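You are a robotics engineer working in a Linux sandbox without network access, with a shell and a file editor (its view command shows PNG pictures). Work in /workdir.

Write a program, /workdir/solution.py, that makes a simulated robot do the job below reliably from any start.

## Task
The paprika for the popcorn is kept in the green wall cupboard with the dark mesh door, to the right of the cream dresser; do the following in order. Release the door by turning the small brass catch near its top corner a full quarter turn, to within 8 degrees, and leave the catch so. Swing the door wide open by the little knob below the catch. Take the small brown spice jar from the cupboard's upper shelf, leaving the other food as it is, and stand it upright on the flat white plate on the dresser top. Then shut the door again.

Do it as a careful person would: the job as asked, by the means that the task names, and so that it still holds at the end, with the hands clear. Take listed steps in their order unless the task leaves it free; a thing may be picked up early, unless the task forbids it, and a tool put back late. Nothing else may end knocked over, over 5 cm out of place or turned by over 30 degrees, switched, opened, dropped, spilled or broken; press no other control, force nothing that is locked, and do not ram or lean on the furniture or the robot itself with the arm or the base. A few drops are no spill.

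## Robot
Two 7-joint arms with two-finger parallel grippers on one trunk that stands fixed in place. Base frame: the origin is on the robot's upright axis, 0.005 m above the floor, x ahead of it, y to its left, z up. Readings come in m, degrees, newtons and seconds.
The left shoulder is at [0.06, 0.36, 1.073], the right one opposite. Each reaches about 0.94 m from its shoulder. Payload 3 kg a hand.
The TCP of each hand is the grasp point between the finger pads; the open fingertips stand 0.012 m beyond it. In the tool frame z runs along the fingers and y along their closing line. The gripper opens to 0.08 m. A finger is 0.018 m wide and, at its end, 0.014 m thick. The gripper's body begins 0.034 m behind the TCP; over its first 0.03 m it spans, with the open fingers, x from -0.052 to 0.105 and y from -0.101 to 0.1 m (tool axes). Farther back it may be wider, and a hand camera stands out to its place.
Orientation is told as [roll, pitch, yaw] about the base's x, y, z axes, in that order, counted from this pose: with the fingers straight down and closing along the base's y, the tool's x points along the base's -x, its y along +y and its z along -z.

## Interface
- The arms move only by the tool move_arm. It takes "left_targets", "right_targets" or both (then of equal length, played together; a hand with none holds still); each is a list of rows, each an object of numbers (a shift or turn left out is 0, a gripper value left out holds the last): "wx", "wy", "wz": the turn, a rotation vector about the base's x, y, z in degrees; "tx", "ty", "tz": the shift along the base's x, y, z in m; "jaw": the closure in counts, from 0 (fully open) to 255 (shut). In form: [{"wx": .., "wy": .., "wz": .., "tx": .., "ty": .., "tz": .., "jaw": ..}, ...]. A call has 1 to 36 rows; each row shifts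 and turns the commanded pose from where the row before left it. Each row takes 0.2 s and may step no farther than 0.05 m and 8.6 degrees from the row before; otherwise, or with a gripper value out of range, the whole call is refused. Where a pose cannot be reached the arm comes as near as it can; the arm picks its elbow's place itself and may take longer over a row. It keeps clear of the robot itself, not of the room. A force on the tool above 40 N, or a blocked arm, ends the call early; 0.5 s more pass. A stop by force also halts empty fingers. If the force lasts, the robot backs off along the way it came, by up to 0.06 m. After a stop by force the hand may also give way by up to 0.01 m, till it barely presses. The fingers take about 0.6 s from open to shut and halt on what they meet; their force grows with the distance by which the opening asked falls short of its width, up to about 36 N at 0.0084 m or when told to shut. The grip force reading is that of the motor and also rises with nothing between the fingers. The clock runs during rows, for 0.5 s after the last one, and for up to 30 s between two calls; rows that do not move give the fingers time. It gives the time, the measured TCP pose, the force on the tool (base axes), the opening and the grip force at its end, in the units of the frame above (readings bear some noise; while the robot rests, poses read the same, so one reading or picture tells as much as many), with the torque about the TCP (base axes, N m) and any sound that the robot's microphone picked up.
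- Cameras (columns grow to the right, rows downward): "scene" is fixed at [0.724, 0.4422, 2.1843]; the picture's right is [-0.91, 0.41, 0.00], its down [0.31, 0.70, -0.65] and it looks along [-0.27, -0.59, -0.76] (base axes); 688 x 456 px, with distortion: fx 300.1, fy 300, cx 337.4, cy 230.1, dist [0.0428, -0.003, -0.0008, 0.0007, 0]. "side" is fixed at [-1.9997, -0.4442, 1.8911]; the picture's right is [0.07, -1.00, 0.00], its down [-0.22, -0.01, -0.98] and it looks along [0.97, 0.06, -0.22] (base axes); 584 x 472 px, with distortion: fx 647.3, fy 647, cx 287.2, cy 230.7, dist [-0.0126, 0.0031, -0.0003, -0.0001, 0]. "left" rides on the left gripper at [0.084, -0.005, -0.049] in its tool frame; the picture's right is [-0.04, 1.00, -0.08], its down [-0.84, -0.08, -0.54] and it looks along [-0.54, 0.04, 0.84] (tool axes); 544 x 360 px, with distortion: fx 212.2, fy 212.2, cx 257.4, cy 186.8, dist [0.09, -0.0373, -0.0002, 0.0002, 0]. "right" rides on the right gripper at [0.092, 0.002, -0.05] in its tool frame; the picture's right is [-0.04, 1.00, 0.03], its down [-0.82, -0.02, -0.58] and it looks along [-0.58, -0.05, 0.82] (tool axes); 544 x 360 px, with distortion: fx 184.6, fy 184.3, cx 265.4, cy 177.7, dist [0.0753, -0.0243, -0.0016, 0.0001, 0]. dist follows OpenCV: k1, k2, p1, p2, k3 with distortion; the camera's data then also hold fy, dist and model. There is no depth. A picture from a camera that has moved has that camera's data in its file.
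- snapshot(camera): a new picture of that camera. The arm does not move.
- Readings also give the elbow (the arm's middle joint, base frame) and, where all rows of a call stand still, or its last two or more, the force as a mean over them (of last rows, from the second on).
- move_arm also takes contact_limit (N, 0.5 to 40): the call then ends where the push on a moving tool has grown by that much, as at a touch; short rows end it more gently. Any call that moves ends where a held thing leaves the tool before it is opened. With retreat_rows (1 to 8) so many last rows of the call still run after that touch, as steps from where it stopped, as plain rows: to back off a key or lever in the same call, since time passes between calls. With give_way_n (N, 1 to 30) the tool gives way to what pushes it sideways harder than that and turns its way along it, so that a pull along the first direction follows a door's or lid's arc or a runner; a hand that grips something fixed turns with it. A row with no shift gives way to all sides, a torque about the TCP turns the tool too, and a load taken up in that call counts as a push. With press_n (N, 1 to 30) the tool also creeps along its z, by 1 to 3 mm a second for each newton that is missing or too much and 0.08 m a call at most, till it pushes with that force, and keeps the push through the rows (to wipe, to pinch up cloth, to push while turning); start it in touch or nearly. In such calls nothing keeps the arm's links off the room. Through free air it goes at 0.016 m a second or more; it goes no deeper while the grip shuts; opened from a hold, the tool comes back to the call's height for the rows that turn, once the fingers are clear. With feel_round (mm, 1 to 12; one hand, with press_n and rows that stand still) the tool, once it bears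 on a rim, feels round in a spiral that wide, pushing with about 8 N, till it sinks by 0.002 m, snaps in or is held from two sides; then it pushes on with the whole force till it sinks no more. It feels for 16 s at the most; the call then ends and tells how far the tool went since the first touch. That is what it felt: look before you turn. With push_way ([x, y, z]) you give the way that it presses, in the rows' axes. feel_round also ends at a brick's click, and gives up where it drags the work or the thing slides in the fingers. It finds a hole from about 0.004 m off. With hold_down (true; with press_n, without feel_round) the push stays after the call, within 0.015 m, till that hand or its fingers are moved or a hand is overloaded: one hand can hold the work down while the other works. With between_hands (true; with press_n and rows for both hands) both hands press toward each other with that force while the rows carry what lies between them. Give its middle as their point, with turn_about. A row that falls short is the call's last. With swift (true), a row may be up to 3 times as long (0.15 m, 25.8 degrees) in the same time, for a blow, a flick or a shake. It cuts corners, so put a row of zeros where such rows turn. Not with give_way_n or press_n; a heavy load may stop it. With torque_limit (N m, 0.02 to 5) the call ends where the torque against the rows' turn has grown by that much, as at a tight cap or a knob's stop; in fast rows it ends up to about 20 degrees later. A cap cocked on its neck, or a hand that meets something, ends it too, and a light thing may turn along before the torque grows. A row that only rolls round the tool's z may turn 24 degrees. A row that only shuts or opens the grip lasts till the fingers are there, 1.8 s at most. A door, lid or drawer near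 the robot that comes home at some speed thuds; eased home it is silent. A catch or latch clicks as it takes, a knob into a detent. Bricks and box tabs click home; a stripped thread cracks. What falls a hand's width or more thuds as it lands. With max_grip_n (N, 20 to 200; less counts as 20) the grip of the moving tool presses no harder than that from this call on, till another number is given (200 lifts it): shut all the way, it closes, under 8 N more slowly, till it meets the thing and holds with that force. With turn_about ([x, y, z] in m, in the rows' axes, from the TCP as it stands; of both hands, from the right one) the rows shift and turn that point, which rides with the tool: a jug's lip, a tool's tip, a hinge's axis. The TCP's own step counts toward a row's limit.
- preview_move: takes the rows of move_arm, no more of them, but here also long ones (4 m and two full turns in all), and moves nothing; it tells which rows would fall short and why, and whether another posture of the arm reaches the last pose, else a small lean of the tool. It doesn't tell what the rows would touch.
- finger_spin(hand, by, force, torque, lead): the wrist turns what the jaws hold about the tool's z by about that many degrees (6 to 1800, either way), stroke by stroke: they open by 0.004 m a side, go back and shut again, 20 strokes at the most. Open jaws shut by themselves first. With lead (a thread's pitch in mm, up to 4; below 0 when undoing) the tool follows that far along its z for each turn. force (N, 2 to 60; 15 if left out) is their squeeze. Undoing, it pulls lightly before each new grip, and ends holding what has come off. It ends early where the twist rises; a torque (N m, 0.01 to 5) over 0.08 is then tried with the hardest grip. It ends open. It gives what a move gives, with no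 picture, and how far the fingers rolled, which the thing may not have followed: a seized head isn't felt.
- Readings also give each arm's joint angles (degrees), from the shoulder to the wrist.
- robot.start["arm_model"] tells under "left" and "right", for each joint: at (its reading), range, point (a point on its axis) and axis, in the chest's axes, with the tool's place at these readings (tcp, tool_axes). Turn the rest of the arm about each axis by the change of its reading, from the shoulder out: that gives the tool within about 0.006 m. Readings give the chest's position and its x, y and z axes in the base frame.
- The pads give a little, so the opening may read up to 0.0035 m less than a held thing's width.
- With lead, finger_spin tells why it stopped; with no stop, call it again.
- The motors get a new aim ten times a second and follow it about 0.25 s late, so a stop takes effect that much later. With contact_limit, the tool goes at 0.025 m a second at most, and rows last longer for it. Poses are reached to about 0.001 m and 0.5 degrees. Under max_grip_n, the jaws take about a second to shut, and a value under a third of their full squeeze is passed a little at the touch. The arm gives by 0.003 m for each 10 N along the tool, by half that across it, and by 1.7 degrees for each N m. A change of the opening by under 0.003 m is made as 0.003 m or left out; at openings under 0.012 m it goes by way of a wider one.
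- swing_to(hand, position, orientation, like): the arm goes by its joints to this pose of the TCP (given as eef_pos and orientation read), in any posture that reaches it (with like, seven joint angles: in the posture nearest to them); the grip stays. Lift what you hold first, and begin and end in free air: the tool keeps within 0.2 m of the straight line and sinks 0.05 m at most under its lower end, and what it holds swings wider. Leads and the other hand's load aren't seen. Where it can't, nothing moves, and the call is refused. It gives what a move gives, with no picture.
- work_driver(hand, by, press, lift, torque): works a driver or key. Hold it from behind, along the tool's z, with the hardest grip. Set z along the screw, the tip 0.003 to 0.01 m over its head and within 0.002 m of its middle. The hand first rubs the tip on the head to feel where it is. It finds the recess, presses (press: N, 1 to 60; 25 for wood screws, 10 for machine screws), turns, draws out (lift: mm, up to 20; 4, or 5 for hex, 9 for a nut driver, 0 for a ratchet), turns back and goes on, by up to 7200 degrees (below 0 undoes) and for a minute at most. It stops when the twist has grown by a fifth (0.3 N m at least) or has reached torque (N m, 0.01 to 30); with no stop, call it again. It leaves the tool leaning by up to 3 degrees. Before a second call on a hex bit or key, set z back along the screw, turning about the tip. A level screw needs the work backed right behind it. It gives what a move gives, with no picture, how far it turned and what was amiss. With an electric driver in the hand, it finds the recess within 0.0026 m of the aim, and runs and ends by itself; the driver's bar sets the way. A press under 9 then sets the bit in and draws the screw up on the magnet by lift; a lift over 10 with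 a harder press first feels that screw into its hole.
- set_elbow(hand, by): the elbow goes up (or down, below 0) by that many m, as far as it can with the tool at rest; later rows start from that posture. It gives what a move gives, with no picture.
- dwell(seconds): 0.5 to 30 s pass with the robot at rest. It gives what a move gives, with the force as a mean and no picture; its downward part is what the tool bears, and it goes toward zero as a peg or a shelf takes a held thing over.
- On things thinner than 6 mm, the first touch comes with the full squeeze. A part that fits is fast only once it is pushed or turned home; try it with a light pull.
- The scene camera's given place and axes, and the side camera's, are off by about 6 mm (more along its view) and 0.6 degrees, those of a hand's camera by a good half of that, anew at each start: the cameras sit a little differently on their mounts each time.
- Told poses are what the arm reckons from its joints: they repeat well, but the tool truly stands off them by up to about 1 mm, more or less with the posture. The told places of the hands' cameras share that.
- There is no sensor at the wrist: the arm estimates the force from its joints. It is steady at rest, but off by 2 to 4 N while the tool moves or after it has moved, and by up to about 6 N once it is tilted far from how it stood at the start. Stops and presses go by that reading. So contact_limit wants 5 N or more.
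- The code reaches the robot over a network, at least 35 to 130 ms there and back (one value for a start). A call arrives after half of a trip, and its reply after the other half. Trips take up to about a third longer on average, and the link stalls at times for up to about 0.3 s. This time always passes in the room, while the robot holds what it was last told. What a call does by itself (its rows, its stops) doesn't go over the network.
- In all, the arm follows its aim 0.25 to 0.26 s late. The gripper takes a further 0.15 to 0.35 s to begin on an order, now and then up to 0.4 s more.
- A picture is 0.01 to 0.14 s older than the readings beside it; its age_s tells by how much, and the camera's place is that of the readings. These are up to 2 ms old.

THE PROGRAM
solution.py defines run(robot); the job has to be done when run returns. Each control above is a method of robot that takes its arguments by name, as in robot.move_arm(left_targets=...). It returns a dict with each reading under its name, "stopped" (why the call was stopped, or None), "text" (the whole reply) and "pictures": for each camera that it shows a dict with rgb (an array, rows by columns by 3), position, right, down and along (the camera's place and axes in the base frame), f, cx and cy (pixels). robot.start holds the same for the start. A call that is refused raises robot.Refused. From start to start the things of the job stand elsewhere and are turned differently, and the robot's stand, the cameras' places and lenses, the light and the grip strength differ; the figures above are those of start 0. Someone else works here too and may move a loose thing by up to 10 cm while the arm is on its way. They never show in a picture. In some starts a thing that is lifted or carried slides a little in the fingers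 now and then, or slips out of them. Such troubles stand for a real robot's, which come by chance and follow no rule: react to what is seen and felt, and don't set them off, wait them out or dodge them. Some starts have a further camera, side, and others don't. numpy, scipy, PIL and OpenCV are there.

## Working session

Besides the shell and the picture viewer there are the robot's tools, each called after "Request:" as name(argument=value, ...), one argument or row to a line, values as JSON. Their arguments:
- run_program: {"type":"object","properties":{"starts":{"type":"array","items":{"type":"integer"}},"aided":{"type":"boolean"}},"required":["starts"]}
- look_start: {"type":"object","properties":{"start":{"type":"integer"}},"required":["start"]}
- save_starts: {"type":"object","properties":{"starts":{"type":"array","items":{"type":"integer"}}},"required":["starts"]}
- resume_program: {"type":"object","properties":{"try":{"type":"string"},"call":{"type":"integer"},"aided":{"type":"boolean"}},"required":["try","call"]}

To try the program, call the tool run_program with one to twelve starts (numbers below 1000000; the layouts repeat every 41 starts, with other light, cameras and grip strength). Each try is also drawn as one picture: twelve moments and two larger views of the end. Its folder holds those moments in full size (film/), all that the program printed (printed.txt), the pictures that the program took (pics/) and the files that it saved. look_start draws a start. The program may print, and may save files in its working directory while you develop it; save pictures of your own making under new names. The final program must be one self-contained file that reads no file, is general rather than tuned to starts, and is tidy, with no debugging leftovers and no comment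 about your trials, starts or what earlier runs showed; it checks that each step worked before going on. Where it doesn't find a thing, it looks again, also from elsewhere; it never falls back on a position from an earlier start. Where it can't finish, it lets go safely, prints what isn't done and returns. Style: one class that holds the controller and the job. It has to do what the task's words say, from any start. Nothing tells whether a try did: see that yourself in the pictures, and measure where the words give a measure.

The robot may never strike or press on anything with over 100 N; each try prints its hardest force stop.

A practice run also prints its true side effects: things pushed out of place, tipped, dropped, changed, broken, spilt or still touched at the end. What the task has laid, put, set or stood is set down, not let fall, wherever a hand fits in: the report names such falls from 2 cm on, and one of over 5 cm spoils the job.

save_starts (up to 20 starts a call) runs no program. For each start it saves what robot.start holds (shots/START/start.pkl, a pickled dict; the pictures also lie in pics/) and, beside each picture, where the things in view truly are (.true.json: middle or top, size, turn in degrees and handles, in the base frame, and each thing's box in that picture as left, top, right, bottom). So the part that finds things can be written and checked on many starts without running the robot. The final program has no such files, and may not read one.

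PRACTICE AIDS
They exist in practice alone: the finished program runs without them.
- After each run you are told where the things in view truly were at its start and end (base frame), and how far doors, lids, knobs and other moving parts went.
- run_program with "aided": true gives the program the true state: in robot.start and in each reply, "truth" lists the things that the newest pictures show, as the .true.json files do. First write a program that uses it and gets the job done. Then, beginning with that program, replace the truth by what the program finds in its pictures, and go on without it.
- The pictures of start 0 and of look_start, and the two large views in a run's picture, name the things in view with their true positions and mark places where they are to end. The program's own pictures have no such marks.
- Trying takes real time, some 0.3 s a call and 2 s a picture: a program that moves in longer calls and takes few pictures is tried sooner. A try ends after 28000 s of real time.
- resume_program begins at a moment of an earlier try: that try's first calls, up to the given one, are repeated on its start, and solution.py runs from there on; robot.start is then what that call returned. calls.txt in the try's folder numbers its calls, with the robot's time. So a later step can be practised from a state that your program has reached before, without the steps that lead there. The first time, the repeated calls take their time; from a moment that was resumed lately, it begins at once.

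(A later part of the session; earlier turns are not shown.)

```bash
cd /workdir && wc -l src/*.py && cat src/a_head.py src/b_pic.py src/c_ctrl.py
```

```text
  221 src/a_head.py
  132 src/b_pic.py
  214 src/c_ctrl.py
  152 src/d_route.py
  133 src/e_door.py
  269 src/f_jar.py
  247 src/g_see.py
   21 src/x_dev.py
   22 src/x_log.py
   17 src/x_t1.py
   30 src/x_t2.py
   10 src/x_t3.py
   22 src/x_t4.py
   31 src/x_t5.py
    2 src/x_t6.py
    4 src/z_run.py
 1527 total
"""Fetch the spice jar from the mesh-door wall cupboard and stand it on the plate.

The right arm does the job and its hand camera finds the things. The open door stands
just in front of the shoulder, so every move is checked on a model of the whole arm.

Cupboard frame: origin at the foot of the door's hinge, x along the shut door, y out
into the room, z up. Lengths are in m, joint angles in rad, other angles in degrees.
"""
import cv2
import numpy as np
from scipy import ndimage, optimize, special
from scipy.spatial.transform import Rotation

# The arm: (offset, length, twist sign) per joint, and how readings map to these angles.
SHOULDER = np.array([0.06, -0.36, 1.073])
LINKS = [(0, 0, 0), (0, 0, -1), (0, .316, 1), (.0825, 0, 1), (-.0825, .384, -1), (0, 0, 1), (.088, 0, 1)]
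JOINT_SIGN = np.array([1, 1, 1, -1, 1, -1, 1.0])
JOINT_ZERO = np.radians([0, 0, 0, 0, 0, 180, 180])
JOINT_REACH = np.array([.6, .6, .45, .45, .22, .24, .12])    # m of sweep for each rad
TOOL_LENGTH = 0.207
ELBOW_SLACK = 0.004                                          # set_elbow stops this far short
MOUNT_PLAY = np.array([.004, .004, .005, .006, .006, .006])  # how far the hand's camera may sit off
FINGERS_DOWN = np.diag([-1.0, 1.0, -1.0])
UP = np.array([0, 0, 1.0])
RED, YELLOW = np.array([1, -1, 0.0]), np.array([1, 0, -1.0])  # hues, as mixes of the colours' logarithms

# The arm's bulk as capsules: (frame, one end, other end, radius). Frame 7 is the tool's.
BULK = [
    (0, (0, 0, 0), (0, -.078, 0), .057), (0, (0, -.02, -.07), (0, 0, -.16), .07),
    (1, (0, 0, .01), (0, -.18, 0), .056), (1, (0, 0, .08), (0, -.15, .012), .057),
    (2, (0, 0, -.11), (0, 0, -.07), .056), (2, (.02, .003, -.055), (.0825, .01, 0), .056),
    (2, (.02, .016, -.075), (.0825, .062, 0), .056),
    (3, (0, 0, .01), (-.0625, .055, .003), .056), (3, (0, 0, .062), (-.0625, .078, .016), .056),
    (3, (-.0825, .07, 0), (-.0825, .11, 0), .056),
    (4, (0, 0, -.245), (0, 0, -.215), .056), (4, (0, .025, -.2), (0, .045, -.18), .048),
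    (4, (.012, .07, -.15), (.016, .098, -.03), .029), (4, (-.012, .07, -.15), (-.016, .098, -.03), .029),
    (4, (0, .055, 0), (0, .083, 0), .051),
    (5, (0, 0, -.025), (0, 0, .01), .049), (5, (.03, 0, .01), (.06, 0, .008), .048),
    (5, (.045, .022, 0), (.045, .022, 0), .045), (5, (.088, .044, 0), (.088, -.07, 0), .045),
    (7, (0, -.04, -.125), (0, -.072, -.123), .026),
    (7, (-.009, -.089, -.046), (-.009, .089, -.046), .013), (7, (.009, -.089, -.046), (.009, .089, -.046), .013),
    (7, (0, -.04, -.08), (0, .04, -.08), .028),
    (7, (0, -.062, -.076), (0, -.082, -.08), .024), (7, (0, .062, -.076), (0, .08, -.08), .024),
    (7, (-.041, -.011, -.055), (-.041, .011, -.055), .013), (7, (-.041, -.011, -.071), (-.041, .011, -.071), .013),
    (7, (.04, 0, -.09), (.065, 0, -.078), .01), (7, (.09, -.008, -.065), (.09, .008, -.065), .019),
]
# One shut finger as balls (x, y, z, radius) in the tool frame.
FINGER = np.array([[-.003, .008, .005, .009], [.003, .008, .005, .009], [0, .009, -.006, .01],
                   [0, .012, -.018, .012], [0, .015, -.03, .014]])

# The robot's own stand, mast, head and left arm, as boxes in the base frame.
ROBOT_BOXES = np.array([
    [[-.26, -.52, .00], [.18, .52, .75]], [[-.22, -.04, .70], [-.14, .04, 1.6]],
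    [[-.23, -.14, 1.47], [-.05, .07, 1.62]], [[-.02, .23, .70], [.20, .49, 1.52]],
    [[.20, .23, 1.29], [.63, .49, 1.60]]])

# Until the cupboard is found, the arm keeps out of this space ahead and to the right.
UNSEEN_BOXES = np.array([[[-1, -2, 0], [2, -.66, 3]], [[.72, -2, 0], [2, 2, 3]], [[.35, -2, 0], [2, 2, 1.12]]])

# The cupboard and its fittings, in the cupboard frame.
DOOR_WIDTH, DOOR_HEIGHT, DOOR_THICK, DOOR_RAIL = 0.392, 0.44, 0.018, 0.035
DOOR_WIDE = 104.5
KNOB = np.array([0.372, 0.021, 0.12])
KNOB_BACK = 0.05
CATCH = np.array([0.407, 0.021, 0.30])
SHELF_TOP = 0.228
DOOR_BOX = np.array([[[0, -DOOR_THICK, 0], [DOOR_WIDTH, 0, DOOR_HEIGHT]]])
KNOB_BOX = np.array([[[.36, 0, .108], [.384, .027, .132]]])
CATCH_BOX = np.array([[[.395, -.02, .29], [.42, .032, .346]]])
CASE_BOXES = np.array([
    [[-.002, -.045, 0], [.024, -.02, .44]], [[-.002, -.32, 0], [.006, -.02, .44]],
    [[.39, -.045, 0], [.42, -.02, .44]], [[.408, -.32, 0], [.42, -.02, .44]],
    [[0, -.32, .423], [.42, -.02, .442]], [[0, -.32, -.002], [.42, -.02, SHELF_TOP]],
    [[-2, -.6, -1.3], [1, -.29, 2]]])
# Edges as (start, end, way into the green): the shut door's outline, its mesh's, and the post beside it.
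DOOR_EDGES = np.array([
    [[-.0007, -.001, .02], [-.0007, -.001, .42], [1, 0, 0]], [[.02, -.001, .001], [.37, -.001, .001], [0, 0, 1]],
    [[.02, -.001, .4395], [.37, -.001, .4395], [0, 0, -1]], [[.392, -.001, .02], [.392, -.001, .42], [-1, 0, 0]]])
MESH_EDGES = np.array([
    [[.037, 0, .05], [.037, 0, .39], [-1, 0, 0]], [[.355, 0, .05], [.355, 0, .39], [1, 0, 0]],
    [[.05, 0, .037], [.342, 0, .037], [0, 0, -1]], [[.05, 0, .403], [.342, 0, .403], [0, 0, 1]]])
POST_EDGE = np.array([[.4193, -.021, .02], [.4193, -.021, .42], [-1, 0, 0]])
CATCH_EDGES = np.array([
    [[-.022, -.014, .007], [-.04, -.014, .007], [0, 0, -1]], [[-.022, -.014, -.007], [-.04, -.014, -.007], [0, 0, 1]],
    [[-.043, -.017, -.005], [-.043, -.017, .005], [1, 0, 0]]])
SHELF_CELL = 0.005
SHELF_GRID = np.mgrid[0:83, 0:59].transpose(1, 2, 0) * [SHELF_CELL, -SHELF_CELL]
FOOD_RADIUS = 0.023
JAR_RADII, JAR_HEIGHT = np.array([0.018, 0.024]), 3.7       # the height is in radii
PLATE_RANGE = [0.28, 0.66, -0.323, 0.108], [0.68, 1.05, -0.317, 0.119]    # the rim's middle and radius
PLATE_DEPTH = 0.016
JAR_MATCH = 0.5
SHELF_RANGE = [0.02, -0.28], [0.4, -0.025]

# Places for the hand's camera, as (eye, target): the first ones in the base frame, the rest in the cupboard's.
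DRAWN_IN = np.array([0.25, -0.53, 1.3])
WALL_VIEWS = np.array([[[.46, -.34, 1.44], [.46, -.8, 1.36]], [[.36, -.26, 1.5], [.38, -.8, 1.36]],
                       [[.56, -.26, 1.4], [.56, -.8, 1.34]], [[.46, -.42, 1.44], [.46, -.8, 1.38]]])
DOOR_VIEW = np.array([[.12, .28, .38], [.24, 0, .18]])
SWING_VIEWS = np.array([[[.2, .55, .25], [.25, .1, .15]], [[-.2, .45, .55], [.05, .3, .2]], [[.05, .65, .3], [.1, .2, .15]]])
SHELF_VIEWS = np.array([[[.3, .15, .39], [.22, -.15, .22]], [[.16, .14, .39], [.16, -.15, .22]],
                        [[.24, .08, .39], [.18, -.17, .22]], [[.13, .09, .37], [.2, -.17, .22]],
                        [[.27, .2, .37], [.2, -.15, .22]]])
LAST_VIEW = np.array([[.28, .26, .32], [.33, 0, .24]])

# Space that the arm keeps out of, in the cupboard frame: wall shelves, the dresser and
# what stands on it, the worktop, the window shutter and the sideboard.
ROOM_BOXES = np.array([
    [[.575, .06, .07], [.9, 2, .30]], [[.565, .06, .43], [.9, 2, .75]], [[.77, -.4, -1.3], [.9, 2, 2]],
    [[.28, .13, -1.3], [.9, 1.05, -.338]], [[.15, 1.04, -1.3], [.9, 2, -.29]],
    [[.38, .19, -.4], [.64, .45, -.125]], [[.32, .45, -.4], [.52, .655, -.26]],
    [[.545, .45, -.4], [.76, .88, -.06]], [[-.55, -.3, .04], [-.04, .03, .9]],
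    [[-1.5, -.3, -1.3], [-.02, .2, -.2]], [[-1.5, -.3, -.3], [-.55, .15, .06]]])


def unit(v):
    v = np.asarray(v, float)
    return v / np.linalg.norm(v, axis=-1, keepdims=True)


def turn(axis, degrees):
    """Rotation matrix about 'x', 'y' or 'z'; a stack of them for an array of angles."""
    vector = np.asarray(degrees, float)[..., None] * np.eye(3)["xyz".index(axis)]
    return Rotation.from_rotvec(vector, degrees=True).as_matrix()


def axes_of(z, x):
    """Orthonormal axes with this z, and x as near to the given one as can be."""
    y, z = np.broadcast_arrays(unit(np.cross(z, x)), unit(z))
    return np.stack([np.cross(y, z), y, z], -1)


def turn_between(start, end):
    return Rotation.from_matrix(end @ np.swapaxes(start, -1, -2)).as_rotvec()


def box_distance(points, boxes):
    """Signed distance from each point to the nearest of some axis-aligned boxes."""
    x, y, z = (np.ascontiguousarray(points[..., k]) for k in range(3))
    nearest = np.full(x.shape, np.inf)
    for middle, half in zip(boxes.mean(1), (boxes[:, 1] - boxes[:, 0]) / 2):
        a, b, c = (np.abs(v - m) - h for v, m, h in zip((x, y, z), middle, half))
        outside = np.sqrt(np.maximum(a, 0) ** 2 + np.maximum(b, 0) ** 2 + np.maximum(c, 0) ** 2)
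        nearest = np.minimum(nearest, outside + np.minimum(np.maximum(np.maximum(a, b), c), 0))
    return nearest


def arm_frames(q):
    """Origins (n, 8, 3) and axes (n, 8, 3, 3) of the seven joints and the tool."""
    q = np.atleast_2d(q) * JOINT_SIGN + JOINT_ZERO
    origins, axes = np.empty((len(q), 8, 3)), np.empty((len(q), 8, 3, 3))
    point, (x, y, z) = SHOULDER, np.eye(3)
    for k, (offset, length, twist) in enumerate(LINKS):
        if twist:
            y, z = twist * z, -twist * y
        point = point + offset * x + length * z
        cos, sin = np.cos(q[:, k:k + 1]), np.sin(q[:, k:k + 1])
        x, y = cos * x + sin * y, cos * y - sin * x
        origins[:, k], axes[:, k, :, 0], axes[:, k, :, 1], axes[:, k, :, 2] = point, x, y, z
    origins[:, 7], axes[:, 7] = point + TOOL_LENGTH * z, axes[:, 6]
    return origins, axes


def tool_poses(q):
    origins, axes = arm_frames(q)
    return origins[:, 7], axes[:, 7]


def jacobian(origins, axes):
    joints = axes[:, :7, :, 2] * JOINT_SIGN[:, None]
    return np.concatenate([np.cross(joints, origins[:, 7:] - origins[:, :7]), joints], 2).transpose(0, 2, 1)


def self_motion(q):
    """For each posture: the joint motion that leaves the tool at rest, how fast it lifts
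    the elbow, and how far the arm is from a singularity."""
    origins, axes = arm_frames(q)
    _, gains, directions = np.linalg.svd(jacobian(origins, axes))
    lift = np.cross(axes[:, :3, :, 2], origins[:, 3:4] - origins[:, :3])[..., 2]
    return directions[:, -1], (lift * directions[:, -1, :3]).sum(1), gains[:, -1]


def sweep(change):
    """About how far the arm's parts move for a change of the joints."""
    return np.linalg.norm(change * JOINT_REACH, axis=-1)


def chain_of_balls(start, end, radius):
    """Rows of (x, y, z, radius) that fill a capsule."""
    count = int(np.ceil(np.linalg.norm(np.subtract(end, start)) / np.sqrt(0.02 * radius))) + 1
    return np.c_[np.linspace(start, end, count), np.full(count, radius)]


def cylinder_distance(points, jar):
    """Signed distance from points to a jar (x, y, radius, height) that stands on the shelf."""
    aside = np.linalg.norm(points[..., :2] - jar[:2], axis=-1) - jar[2]
    above = points[..., 2] - SHELF_TOP - jar[3]
    return np.hypot(np.maximum(aside, 0), np.maximum(above, 0)) + np.minimum(np.maximum(aside, above), 0)


def least(terms, count, bound):
    """Minimise the first column of terms(rows of unknowns) from zero on, keeping the others positive."""
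    def slopes(x):
        key = x.tobytes()
        if key not in known:
            values = terms(np.vstack([x, x + 1e-5 * np.eye(count)]))
            known[key] = values[0], (values[1:] - values[0]).T / 1e-5
        return known[key]

    known = {}
    rule = {"type": "ineq", "fun": lambda x: slopes(x)[0][1:], "jac": lambda x: slopes(x)[1][1:]}
    optimize.minimize(lambda x: 10 * slopes(x)[0][0], np.zeros(count), jac=lambda x: 10 * slopes(x)[1][0],
                      method="SLSQP", bounds=[(-bound, bound)] * count, constraints=rule,
                      options={"maxiter": 60, "ftol": 2e-5})
    best = min(known, key=lambda key: known[key][0][0] - 5 * min(0, known[key][0][1:].min()))
    return np.frombuffer(best), known[best][0][0] if known[best][0][1:].min() > -1e-3 else np.inf


def crowding(distances):
    """A smooth stand-in for minus the least of each row of distances."""
    return 0.003 * special.logsumexp(-distances / 0.003, axis=1)


# A view is a picture's dict with its colours as floats and its camera's axes as a matrix.

def project(view, points):
    """Pixels of base-frame points, and whether each lies in the picture."""
    local = (points - view["position"]) @ view["axes"]
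    x, y = np.moveaxis(local[..., :2] / np.maximum(local[..., 2:], 1e-4), -1, 0)
    k1, k2, p1, p2, k3 = view["dist"]
    r = x * x + y * y
    bulge = 1 + r * (k1 + r * (k2 + r * k3))
    u = view["cx"] + view["f"] * (x * bulge + 2 * p1 * x * y + p2 * (r + 2 * x * x))
    v = view["cy"] + view["fy"] * (y * bulge + 2 * p2 * x * y + p1 * (r + 2 * y * y))
    rows, columns = view["rgb"].shape[:2]
    unfolded = (r < 12) & (1 + r * (3 * k1 + 5 * k2 * r) > 0.3)
    return np.stack([u, v], -1), unfolded & (u > 2) & (v > 2) & (u < columns - 3) & (v < rows - 3)


def past_hand(view, points):
    """Whether the camera sees each point past its own hand's fingers and palm."""
    clear = np.ones(points.shape[:-1], bool)
    if "hand" not in view:
        return clear
    position, rotation, gap = view["hand"]
    eye, local = (view["position"] - position) @ rotation, (points - position) @ rotation
    for face in (0.012, -0.012):
        share = (eye[0] - face) / np.maximum(eye[0] - local[..., 0], 1e-6)
        _, y, z = np.moveaxis(eye + share[..., None] * (local - eye), -1, 0)
        out = np.abs(y) - gap / 2
        finger = (z < 0.016) & (out > -0.003) & (out < 0.028 - 0.6 * z)
        clear &= (share > 1) | ~(finger | (z < -0.022))
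    return clear


def sample(image, pixels):
    """An image's values between its pixels."""
    u, v = (np.clip(pixels[..., k], 0, image.shape[1 - k] - 1.001) for k in (0, 1))
    column, row = u.astype(int), v.astype(int)
    u, v = (u - column)[..., None], (v - row)[..., None]
    return ((image[row, column] * (1 - u) + image[row, column + 1] * u) * (1 - v)
            + (image[row + 1, column] * (1 - u) + image[row + 1, column + 1] * u) * v)


def colours(view, points):
    """Logarithms of red, green and blue at points, and whether the camera sees each."""
    pixels, seen = project(view, points)
    return sample(view["log"], pixels), seen & past_hand(view, points)


def steps(view, outline, width):
    """The change of colour from outside an outline to inside, so many pixels each way; 0 where unseen.

    An outline is its points, its direction at each, and roughly the way out.
    """
    points, tangents, outward = outline
    rays = points - view["position"]
    across = unit(np.cross(tangents, rays)) * np.linalg.norm(rays, axis=-1, keepdims=True) * width / view["f"]
    across *= np.sign((across * outward).sum(-1, keepdims=True))
    (inner, outer), seen = colours(view, np.array([points - across, points + across]))
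    return (inner - outer) * seen.all(0)[..., None]


def soft(values, scale=0.25):
    return values / np.hypot(values, scale)


def straight_edges(edges, origin, axes):
    """The outline of a part's straight edges, for each of many turns of the part."""
< truncated lines 308-319 >
...[..., None, :] + outward, tangents, outward))


def jar_outlines(view, foot, axis, radius):
    """For jars with these feet, axes and radii: the outlines of the body, the lid's lower edge and its top."""
    axis, radius = np.broadcast_to(axis, foot.shape), np.reshape(radius, (-1, 1))
    aside = np.cross(axis, view["position"] - foot)
    limb = np.arccos(np.minimum(radius / np.linalg.norm(aside, axis=1, keepdims=True), 0.9))
    aside, up = unit(aside) * radius, axis * radius * JAR_HEIGHT
    front = np.cross(aside, axis)
    flanks = np.concatenate([circle(foot + level * up, 0.96 * front, 0.96 * aside, limb * [-1, 1])
                             for level in np.linspace(0.1, 0.68, 6)], 2)
    flanks[1] = axis[:, None]
    bottom = circle(foot + 0.02 * up, 0.93 * front, 0.93 * aside, limb * np.linspace(-0.8, 0.8, 7))
    collar = circle(foot + 0.8 * up, 0.89 * front, 0.89 * aside, limb * np.linspace(-0.7, 0.7, 7))
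    collar[2] *= -1
    lid = circle(foot + up, 0.885 * front, 0.885 * aside, np.linspace(-3, 3, 20))
    return np.concatenate([flanks, bottom], 2), collar, lid


def jar_match(view, foot, radius):
    """How well upright jars on these feet match a view: a red body under a grey lid."""
    body, collar, lid = (steps(view, outline, 1.5) for outline in jar_outlines(view, foot, UP, radius))
    redder = soft(np.hstack([body, collar]) @ RED)
    return (redder.mean(1) + soft(np.linalg.norm(np.hstack([body, collar, lid]), axis=2), 0.6).mean(1)) / 2


def jar_redness(view, foot, radius):
    """How much redder than their surroundings upright jars on these feet would be in a view."""
    aside = unit(np.cross(UP, view["position"] - foot)) * np.reshape(radius, (-1, 1))
    levels = [foot + np.multiply.outer(level * JAR_HEIGHT * radius, UP) for level in (0.08, 0.3, 0.5, 0.62, 0.72)]
    on = np.hstack([circle(level, np.cross(aside, UP), aside, np.linspace(-0.7, 0.7, 4))[0] for level in levels])
    off = np.stack([level + side * aside for level in levels for side in (-1.5, 1.5)], 1)
    (inner, seen), (outer, _) = colours(view, on), colours(view, off)
    return ((inner @ RED - 0.7 * (outer @ RED).mean(1, keepdims=True)) * seen).mean(1)


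def find_edge(view, line, inward, reach):
    """Where the green paint ends, across a line of points, looking so many pixels each way.

    Gives the pixels found, the line's normals there, and each point's weight.
    """
    pixels, seen = project(view, line)
    along = unit(np.gradient(pixels, axis=0) + 1e-9)
    normals = along[:, ::-1] * [1, -1]
    normals *= np.sign(((project(view, line + 0.002 * inward)[0] - pixels) * normals).sum(1))[:, None]
    offsets = np.arange(-reach, reach + 0.01, 0.1)
    across = pixels[:, None] + offsets[:, None] * normals[:, None]
    profile = np.mean([sample(view["rgb"], across + k * along[:, None]) for k in range(-3, 4)], 0) @ [-0.5, 1, 0]
    slope = ndimage.gaussian_filter1d(profile, 8, axis=1, order=1, mode="nearest")
    best = slope.argmax(1)
    seen &= past_hand(view, line) & (best > 4) & (best < len(offsets) - 5)
    return pixels + offsets[best, None] * normals, normals, seen * np.clip(slope.max(1) / 0.3, 0, 1)


class PaprikaJob:
    """The controller of the right arm, its perception and the steps of the job."""

    def __init__(self, robot):
        self.robot = robot
        self.rng = np.random.default_rng(0)
        self.low, self.high = np.radians(robot.start["arm_model"]["right"]["range"]).T
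        self.reading = robot.start
        self.aim = self.pose()
        chains = [chain_of_balls(*capsule) for _, *capsule in BULK]
        self.balls = np.vstack(chains)
        self.ball_frame = np.repeat([capsule[0] for capsule in BULK], [len(c) for c in chains])
        near, far = np.meshgrid(self.ball_frame, self.ball_frame, indexing="ij")
        may_meet = (near <= 1) & (far >= 5) | (near <= 4) & (far == 7)
        self.ball_pairs = np.where(may_meet, self.balls[:, 3] + self.balls[:, 3:], -np.inf)
        self.hinge = self.axes = None      # the cupboard frame, once found
        self.door_views = []               # the views of the shut door that it is fitted to
        self.door = 0.0                    # the door's opening angle
        self.food = None                   # for each cell of the shelf, how far the other food is
        self.jar = None                    # (x, y, radius, height) while the jar stands on the shelf
        self.jar_size = None               # (radius, height) of the jar, once gripped
        self.way_in = None                 # the postures by which the hand came to the jar
        self.held = None                   # (foot, axis) of the held jar, tool frame
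        self.load = np.zeros((0, 4))       # balls round the held jar, tool frame
        picture, (position, rotation) = robot.start["pictures"]["right"], self.pose()
        self.camera = ((picture["position"] - position) @ rotation,
                       rotation.T @ np.column_stack([picture["right"], picture["down"], picture["along"]]))
        self.mount = np.zeros(6)           # the camera's shift and turn from where it is told to be

    # ---------------------------------------------------------------- readings and moves

    def pose(self, hand="right"):
        rotation = Rotation.from_euler("xyz", self.reading[hand + "_orientation"], degrees=True)
        return np.array(self.reading[hand + "_eef_pos"]), rotation.as_matrix() @ FINGERS_DOWN

    def joints(self):
        return np.radians(self.reading["right_joint angles"])

    def gap(self):
        return self.reading["right_finger_gap"]

    def force(self):
        return np.array(self.reading["right_wrist_force"])

    def play(self, poses, step=0.03, degrees=6.0, **options):
        """Move the tool straight from pose to pose. Tells whether it got to the last one."""
        rows = []
        for position, rotation in poses:
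            shift, twist = position - self.aim[0], np.degrees(turn_between(self.aim[1], rotation))
            count = int(max(np.linalg.norm(shift) / step, np.linalg.norm(twist) / degrees)) + 1
            values = (np.r_[shift, twist] / count).tolist()
            rows += [dict(zip(("tx", "ty", "tz", "wx", "wy", "wz"), values))] * count
            self.aim = position, rotation
        for first in range(0, len(rows), 36):
            self.reading = self.robot.move_arm(right_targets=rows[first:first + 36], **options)
            if self.reading["stopped"]:
                break
        position, rotation = self.pose()
        arrived = (not self.reading["stopped"] and np.linalg.norm(position - self.aim[0]) < 0.012
                   and np.linalg.norm(turn_between(rotation, self.aim[1])) < 0.1)
        if not arrived:
            self.aim = position, rotation
        return arrived

    def shift(self, by, step=0.02, **options):
        return self.play([(self.aim[0] + by, self.aim[1])], step, **options)

    def set_gap(self, gap, squeeze=200):
        jaw = int(round(255 * (1 - np.clip(gap / 0.08, 0, 1))))
        self.reading = self.robot.move_arm(right_targets=[{"jaw": jaw}, {"tx": 0}, {"tx": 0}], max_grip_n=squeeze)

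    def set_elbow_like(self, q):
        """Bring the elbow to the height that it has in this posture, with the tool at rest."""
        by = arm_frames(q)[0][0, 3, 2] - self.reading["right_elbow"][2]
        if abs(by) > 0.0015:
            self.reading = self.robot.set_elbow(hand="right", by=float(by + ELBOW_SLACK * np.sign(by)))
            self.aim = self.pose()
            return not self.reading["stopped"]
        return True

    # ---------------------------------------------------------------- the arm's model

    def to_base(self, points):
        return self.hinge + np.asarray(points) @ self.axes.T

    def to_cupboard(self, points):
        return (points - self.hinge) @ self.axes

    def solve(self, q, position, rotation, rounds):
        """Least-motion inverse kinematics, as the arm itself follows rows. Gives (q, reached)."""
        q = np.atleast_2d(q)
        for left in range(rounds, -1, -1):
            origins, axes = arm_frames(q)
            error = np.c_[position - origins[:, 7], turn_between(axes[:, 7], rotation)]
            if left:
                slope = jacobian(origins, axes)
                across = slope.transpose(0, 2, 1)
                change = (across @ np.linalg.solve(slope @ across + 1e-4 * np.eye(6), error[..., None]))[..., 0]
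                change /= np.maximum(1, np.abs(change).max(1, keepdims=True) / 0.4)
                q = np.clip(q + change, self.low, self.high)
        return q, np.linalg.norm(error, axis=1) < 1e-3

    def postures(self, positions, rotations, seeds):
        """Many postures for each of some tool poses. Gives them and each one's pose number."""
        positions = np.broadcast_to(positions, (len(rotations), 3))
        which = np.repeat(np.arange(len(positions)), seeds)
        q = self.rng.uniform(self.low, self.high, (len(which), 7))
        q[::seeds] = self.joints()
        q, reached = self.solve(q, positions[which], rotations[which], 25)
        return q[reached], which[reached]

    def bulk(self, q, working=False):
        """Centres (postures, balls, 3) and radii of the balls that fill the arm, its fingers and their load."""
        origins, axes = arm_frames(q)
        finger = FINGER + [0, self.gap() / 2, 0, 0]
        carried = np.zeros((0, 4)) if working else np.vstack([finger, finger * [1, -1, 1, 1], self.load])
        balls = np.vstack([self.balls, carried])
        frame = np.r_[self.ball_frame, np.full(len(carried), 7)]
        return origins[:, frame] + np.einsum("nsij,sj->nsi", axes[:, frame], balls[:, :3]), balls[:, 3]

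    def from_case(self, points, radii):
        """How far the arm's balls are from the cupboard and its contents.

        In there the hand is placed more exactly than the links, so its distances count double.
        """
        nearest = box_distance(points, CASE_BOXES) - radii
        if self.food is not None:
            inside = np.clip(points[..., :2], SHELF_GRID[0, -1], SHELF_GRID[-1, 0])
            aside = ndimage.map_coordinates(self.food, np.abs(inside).transpose(2, 0, 1) / SHELF_CELL, order=1)
            aside += np.linalg.norm(points[..., :2] - inside, axis=-1)
            above = points[..., 2] - SHELF_TOP - FOOD_RADIUS
            nearest = np.minimum(nearest, np.hypot(aside, above) - FOOD_RADIUS - radii)
            nearest[:, np.sum(self.ball_frame < 7):] *= 2
        if self.jar is not None:
            nearest = np.minimum(nearest, 4 * (cylinder_distance(points, self.jar) - radii))
        return nearest

    def distances(self, q, door=None, working=False):
        """How far each part of the arm is from all that it must not touch, for each posture.

        While working, the fingers and the fittings that they take are left out.
        """
        q = np.atleast_2d(q)
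        points, radii = self.bulk(q, working)
        nearest = box_distance(points, ROBOT_BOXES) - radii
        if self.hinge is None:
            nearest = np.minimum(nearest, box_distance(points, UNSEEN_BOXES) - radii)
        else:
            local = self.to_cupboard(points)
            on_door = local @ turn("z", self.door if door is None else door)
            parts = [(local, ROOM_BOXES), (on_door, DOOR_BOX)]
            if not working:
                parts += [(local, CATCH_BOX), (on_door, KNOB_BOX)]
            nearest = np.min([nearest, self.from_case(local, radii), *[box_distance(*part) - radii for part in parts]], 0)
        upper, lower = np.flatnonzero(self.ball_frame <= 4)[::2], np.flatnonzero(self.ball_frame >= 5)
        a, b = points[:, upper], points[:, lower]
        apart = np.sqrt(np.abs((a * a).sum(2)[:, :, None] + (b * b).sum(2)[:, None] - 2 * a @ b.transpose(0, 2, 1)))
        itself = (apart - self.ball_pairs[np.ix_(upper, lower)]).min((1, 2))
        limits = 0.4 * np.minimum(q - self.low, self.high - q)
        stretch = 0.4 * (q[:, 3] - np.radians(35))
        upright = np.ones(len(q)) if self.held is None else 0.3 * (tool_poses(q)[1][:, 2] @ self.held[1] - 0.7)
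        return np.c_[nearest, itself, limits, stretch, upright]

    def clearance(self, q, **state):
        q = np.atleast_2d(q)
        return np.concatenate([self.distances(q[k:k + 200], **state).min(1) for k in range(0, len(q), 200)] + [[]])

    def trace(self, q, poses, states, floor=0.0):
        """Follow tool poses from many postures at once.

        Gives the least clearance so far at each pose, (poses, postures), and the last postures.
        """
        q, worst, history = q.copy(), np.full(len(q), np.inf), []
        for (position, rotation), state in zip(poses, states):
            live = np.flatnonzero(worst > floor)
            if len(live):
                moved, reached = self.solve(q[live], np.broadcast_to(position, (len(q), 3))[live],
                                            np.broadcast_to(rotation, (len(q), 3, 3))[live], 4)
                reached &= np.abs(moved - q[live]).max(1) < 0.35
                worst[live] = np.minimum(worst[live], np.where(reached, self.clearance(moved, **state), -1))
                q[live] = moved
            history.append(worst.copy())
        return np.array(history), q

    def rehearse(self, move, low, high, rounds, enough=0.04):
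        """Breed the free choices of a move, and its postures, for the most room all along it.

        move(choices) gives the tool poses and the state at each. Gives the best choices, their
        postures at the first and the last pose, and the least clearance up to each pose.
        """
        choices = self.rng.uniform(low, high, (800, len(low)))
        q, which = self.postures(*move(choices)[0][0], 4)
        choices, kept = choices[which], None
        if not len(q):
            return choices, q, q, np.zeros((0, 1))
        for generation in range(rounds):
            room, last = self.trace(q, *move(choices), -0.02)
            pool = choices, q, last, room.T
            if kept:
                pool = [np.concatenate(pair) for pair in zip(kept, pool)]
            score = np.clip(pool[3], -0.02, enough + 0.01)
            best = np.argsort(-score[:, -1] - 0.3 * score.mean(1))[:40]
            kept = [part[best] for part in pool]
            if not len(best) or kept[3][:, -1].min() > enough:
                break
            first, second, third = self.rng.integers(len(best), size=(3, 300))
            spread = self.rng.uniform(0.1, 1, (300, 1)) * 0.93 ** generation
            jitter = self.rng.normal(0, 0.1, (300, len(low))) * np.subtract(high, low)
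            choices = np.clip(kept[0][first] + spread * (jitter + kept[0][second] - kept[0][third]), low, high)
            q, reached = self.solve(self.rng.normal(kept[1][first], 0.3 * spread), *move(choices)[0][0], 10)
            choices, q = np.vstack([kept[0][0], choices[reached]]), np.vstack([kept[1][0], q[reached]])
        return kept
```

```bash
cd /workdir && cat src/d_route.py src/e_door.py
```

```text
    # ---------------------------------------------------------------- ways through free air
    # A way is an array of rows: seven joint angles, then 1 where the step to them is made
    # by set_elbow and 0 where it is made by the least joint motion, as move_arm makes it.

    def steer(self, starts, ends, needed, steps=70):
        """Head from each start for its end until something is too near. Gives ways and arrivals."""
        q, count = starts.copy(), len(starts)
        ways, length = np.zeros((count, steps, 8)), np.zeros(count, int)
        arrived, by_elbow, live = np.zeros(count, bool), np.zeros(count, bool), np.arange(count)
        for step in range(steps):
            idle, lift, mobility = self_motion(q[live])
            rest = ends[live] - q[live]
            along = (idle * rest).sum(1)
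            across = np.linalg.norm(rest - along[:, None] * idle, axis=1)
            arrived[live] = (across < 0.01) & (np.abs(along) < 0.05)
            elbow = (by_elbow[live] | (across < 0.04)) & (np.abs(lift) > 0.05)
            elbow &= np.abs(along) > np.where(by_elbow[live], 0.01, 0.05)
            change = np.zeros_like(rest)
            for halfway in (False, True):
                if halfway:
                    idle = self_motion(q[live] + change / 2)[0]
                part = (idle * rest).sum(1, keepdims=True) * idle
                change = np.where(elbow[:, None], part, rest - part)
                change /= np.maximum(1, np.maximum(sweep(change) / 0.03, np.abs(change).max(1) / 0.1))[:, None]
            moved = q[live] + change
            going = ~arrived[live] & (elbow | (across > 0.01)) & ((mobility > 0.025) | (step < 2))
            going[going] = self.clearance(moved[going]) > needed(moved[going])
            by_elbow[live] = elbow
            live = live[going]
            if not len(live):
                break
            q[live], length[live] = moved[going], step + 1
            ways[live, step] = np.c_[q[live], by_elbow[live]]
        return [way[:n] for way, n in zip(ways, length)], arrived

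    @staticmethod
    def effort(way):
        """The cost of a way up to each of its rows."""
        steps = np.diff(way, axis=0)
        return np.r_[0, np.cumsum(sweep(steps[:, :7]) + 0.05 * np.abs(steps[:, 7]))]

    def scatter(self, seeds):
        """Free postures round some seeds, half of them with the upper arm about upright."""
        q = np.clip(self.rng.normal(np.tile(seeds, (5, 1)), [1.5, .7, 1.5, .7, .5, .5, .5]), self.low, self.high)
        q[::2, 1] *= self.rng.uniform(-0.3, 0.2, len(q[::2]))
        return np.vstack([q[self.clearance(q) > 0.015], seeds])[:len(seeds)]

    def find_way(self, goals):
        """A way from here to one of the goals, by two random trees. Gives (way, goal number) or None.

        The margin that the way keeps shrinks for as long as none is found.
        """
        start = self.joints()
        ends = np.vstack([start, goals])
        at_ends = self.clearance(ends) - 0.004

        def needed(q):
            past_door = np.minimum(1, 0.4 + 1.2 * np.abs(q[:, 1])) if self.door > 45 else 1
            return np.minimum(margin * past_door, (at_ends + 0.12 * sweep(q[:, None] - ends)).min(1))

        def extend(tree, targets, steps):
            tips = np.array([way[-1, :7] for way in tree])
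            nearest = np.linalg.norm(targets[:, None] - tips, axis=2).argmin(1)
            ways, arrived = self.steer(tips[nearest], targets, needed, steps)
            whole = [np.vstack([tree[k], way]) for k, way in zip(nearest, ways)]
            for way, added in zip(whole, ways):
                tree.extend(way[:len(way) - cut] for cut in range(1, len(added), 6))
            return whole, arrived

        trees = [np.r_[start, 0][None]], [np.r_[goal, 0][None] for goal in goals]
        side, branches = 1, list(trees[1])
        for margin in np.geomspace(0.05, 0.018, 300):
            met, arrived = extend(trees[1 - side], np.array([way[-1, :7] for way in branches]), 70)
            if arrived.any():
                break
            side = 1 - side
            seeds = np.array([trees[side][k][-1, :7] for k in self.rng.integers(len(trees[side]), size=32)])
            branches, _ = extend(trees[side], self.scatter(seeds), 30)
        else:
            return None
        joined = []
        for k in np.flatnonzero(arrived):
            out, back = (met[k], branches[k]) if side else (branches[k], met[k])
            joined.append((np.vstack([out, np.c_[back[-2::-1, :7], back[:0:-1, 7]]]), back[0, :7]))
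        way, goal = min(joined, key=lambda pair: self.effort(pair[0])[-1])
        return self.shorten(way, needed), int(sweep(goals - goal).argmin())

    def shorten(self, way, needed):
        for _ in range(10):
            effort = self.effort(way)
            first, last = np.sort(self.rng.integers(len(way), size=(2, 40)), axis=0)
            worth = effort[last] - effort[first] > sweep(way[last, :7] - way[first, :7]) + 0.15
            if not worth.any():
                break
            first, last = first[worth], last[worth]
            cuts, arrived = self.steer(way[first, :7], way[last, :7], needed)
            options = [np.vstack([way[:first[k] + 1], cuts[k], way[last[k] + 1:]]) for k in np.flatnonzero(arrived)]
            best = min(options, key=lambda option: self.effort(option)[-1], default=way)
            if self.effort(best)[-1] < effort[-1] - 0.08:
                way = best
        return way

    def follow(self, way):
        """Move along a way. Gives up, with the arm at rest, where the real posture would come too near."""
        breaks = np.union1d(np.flatnonzero(np.diff(way[1:, 7])) + 1, np.arange(24, len(way) - 4, 24))
        for piece in np.split(way[1:], breaks.astype(int)):
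            if not len(piece):
                continue
            if piece[0, 7]:
                if not self.set_elbow_like(piece[-1, :7]):
                    return False
                continue
            poses = list(zip(*tool_poses(piece[:, :7])))
            planned = min(self.clearance(np.vstack([self.joints(), piece[:, :7]])).min(), 0.04)
            expected = self.trace(self.joints()[None], poses, [{}] * len(poses), -1)[0][-1, 0]
            self.aim = self.pose()
            if expected < min(0.6 * planned, planned - 0.004) or not self.play(poses, 0.045, 8.0):
                return False
        return True

    def travel(self, goals):
        """Take the arm through free air to one of these postures. Gives that one's number."""
        for _ in range(8):
            found = len(goals) and self.find_way(goals)
            if found and self.follow(found[0]):
                origins, _ = arm_frames([goals[found[1]], self.joints()])
                if np.abs(origins[0] - origins[1]).max() < 0.015 and sweep(goals[found[1]] - self.joints()) < 0.07:
                    return found[1]
        raise RuntimeError("the arm found no free way")

    def best_postures(self, q, clearance, enough, count=40):
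        """Numbers of the postures with the most room, those that need the least travel first."""
        room = np.minimum(clearance, enough)
        good = np.flatnonzero((room > 0.004) & (room > 0.8 * room.max(initial=0)))
        return good[np.argsort(sweep(q[good] - self.joints()))[:count]]

    def go_to(self, position, rotation):
        """Take the tool through free air to a pose. Tells whether any posture reaches it."""
        q, _ = self.postures(position[None], rotation[None], 300)
        room = self.clearance(q)
        best = self.best_postures(q, room, 0.05)
        if not len(best):
            return False
        self.aim = start, heading = self.pose()
        twist = turn_between(heading, rotation)
        parts = np.linspace(0, 1, int(np.linalg.norm(position - start) / 0.02 + np.linalg.norm(twist) / 0.1) + 2)
        line = [(start + t * (position - start), Rotation.from_rotvec(t * twist).as_matrix() @ heading) for t in parts]
        straight = self.trace(self.joints()[None], line, [{}] * len(line))[0][:, 0]
        if straight[-1] < max(0.85 * min(0.045, straight[0], room[best].min()), 0.004):
            self.travel(q[best])
        return self.play([(position, rotation)])

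    # ---------------------------------------------------------------- the catch

    def release_door(self, angle=0.0):
        """Turn the catch, thought to stand at this angle, until it is seen at the quarter turn."""
        for _ in range(4):
            angle = self.turn_catch(angle)
            if angle >= CATCH_DONE:
                return
        raise RuntimeError("the catch didn't come to the quarter turn")

    def see_catch(self):
        angle, match = self.catch_angle(self.refit_cupboard(self.look()))
        if match < 0.6:
            pose = self.pose()
            for view in self.look_from(*self.to_base(LAST_VIEW)):
                angle, match = self.catch_angle(self.refit_cupboard(view))
            if match < 0.6 or not self.go_to(*pose):
                raise RuntimeError("the catch wasn't found")
        return min(max(angle, 0), 90)

    def turn_catch(self, angle):
        """Pinch the catch's fin and roll it from this angle to its stop. Gives the angle seen at the end.

        Where the catch is far, the hand leans towards the shoulder.
        """
        nearer = unit((self.to_cupboard(SHOULDER) - CATCH) * [1, 0, 1])
        along_fin = turn("y", np.linspace(angle, 92, 10)) @ [-1, 0, 0]

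        def move(choices):
            arc = self.to_base(CATCH + [0, 0.006, 0] + 0.014 * along_fin)
            pointing = unit([0, -1, 0] - np.tan(np.radians(lean)) * nearer)
            rolls = [self.axes @ axes_of(pointing, np.copysign(1, choices) * way) for way in along_fin]
            back = -0.05 * self.axes @ pointing
            poses = [(arc[0] + back, rolls[0]), *zip(arc, rolls), (arc[-1] + back, rolls[-1])]
            return poses, [{"working": True}] * len(poses)

        self.set_gap(0.03)
        for lean in (0, 5, 10, 15, 20, 25):
            choices, q, _, room = self.rehearse(move, [-1], [1], 3, 0.025)
            if room[:, -1].max(initial=0) > 0.03:
                break
        best = self.best_postures(q, room[:, -1], 0.04)
        choice = choices[best[self.travel(q[best])]]
        seen = self.see_catch()
        if abs(seen - angle) > 10 or seen >= CATCH_DONE:
            return seen
        poses, _ = move(choice)
        if self.approach(poses[:2]):
            self.set_gap(0)
            if 0.003 < self.gap() < 0.018:
                self.play(poses[2:-1], degrees=4)
            self.set_gap(0.03)
        self.shift(poses[0][0] - poses[1][0])
        return self.see_catch()

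    def approach(self, poses):
        """Creep up to a grip. A touch just short of it does no harm, and the hand eases off it."""
        if self.play(poses, 0.01, contact_limit=12):
            return True
        return np.linalg.norm(self.aim[0] - poses[-1][0]) < 0.006 and self.shift(-0.002 * self.aim[1][:, 2])

    # ---------------------------------------------------------------- the door

    def knob_pose(self, angle, grip, back=0.0):
        """The tool's pose on the knob with the door at this angle, or so far back from it.

        A grip is the roll about the knob's axis, the hand's lean, and the lean of the way back.
        """
        rolled = self.axes @ turn("z", angle) @ turn("y", grip[..., 0])
        rotation = rolled @ turn("z", -grip[..., 1]) @ axes_of([0, -1, 0], [-1, 0, 0])
        away = (rolled @ turn("z", -grip[..., 2]))[..., 1] if angle > 45 else -rotation[..., 2]
        return self.to_base(turn("z", angle) @ KNOB) + back * away, rotation

    def plan_stroke(self, target):
        """Postures just before the knob, their grips, and how far to the target one stroke takes the door."""
        def move(grips):
            return ([self.knob_pose(angle, grips, back) for angle, back in steps],
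                    [{"door": angle, "working": back < KNOB_BACK} for angle, back in steps])

        for share, needed in ((1, 0.025), (0.96, 0.02), (0.9, 0.02), (0.6, 0.015), (0.3, 0.0)):
            end = self.door + share * (target - self.door)
            narrow, wide = sorted((self.door, end))
            steps = [(a, 0) for a in np.linspace(wide, narrow, int((wide - narrow) / 4) + 2)]
            steps = [(wide, KNOB_BACK), (wide, KNOB_BACK / 2), *steps, (narrow, KNOB_BACK / 2), (narrow, KNOB_BACK)]
            grips, first, last, room = self.rehearse(move, [-190, 0, -50], [10, 45, 80], 10, 0.033)
            if room[:, -1].max(initial=0) > needed:
                break
        q = last if target > self.door else first
        best = self.best_postures(q, room[:, -1], 0.04)
        return q[best], grips[best], end

    def stroke_door(self, target):
        """Take the knob and swing the door as far towards the target as one grip allows."""
        self.set_gap(0.055)
        q, grips, end = self.plan_stroke(target)
        grip = grips[self.travel(q)]
        view = self.look()
        if not self.see_door(view):
            return
        if self.door == 0:
            self.refit_cupboard(view)
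        if self.approach([self.knob_pose(self.door, grip, back) for back in (KNOB_BACK, 0)]):
            self.set_gap(0)
            if 0.018 < self.gap() < 0.03:
                self.swing_knob(grip, end)
            self.set_gap(0.055)
        self.shift(self.knob_pose(self.door, grip, KNOB_BACK)[0] - self.knob_pose(self.door, grip)[0])
        self.see_door(self.look())

    def swing_knob(self, grip, end):
        """Lead the gripped knob along its arc. A door that is to shut is eased home and pressed there."""
        last = max(end, 4)
        angles = np.linspace(self.door, last, int(abs(last - self.door) / 2) + 2)[1:]
        legs = [(leg, {}) for leg in np.array_split(angles, len(angles) // 9 + 1)]
        if end < 1:
            legs.append(([2, 0, -0.7], {"step": 0.003, "contact_limit": 15}))
        for leg, options in legs:
            moved = self.play([self.knob_pose(angle, grip) for angle in leg], **options)
            if self.gap() < 0.015:
                return
            x, y, _ = self.to_cupboard(self.pose()[0])
            self.door = max(np.degrees(np.arctan2(y, x) - np.arctan2(KNOB[1], KNOB[0])), 0)
            if not moved:
                return

    def swing_door(self, target, tolerance):
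        for _ in range(6):
            if abs(self.door - target) < tolerance:
                return
            self.stroke_door(target)
        if abs(self.door - target) >= tolerance:
            raise RuntimeError(f"the door stays at {self.door:.0f} degrees")
```

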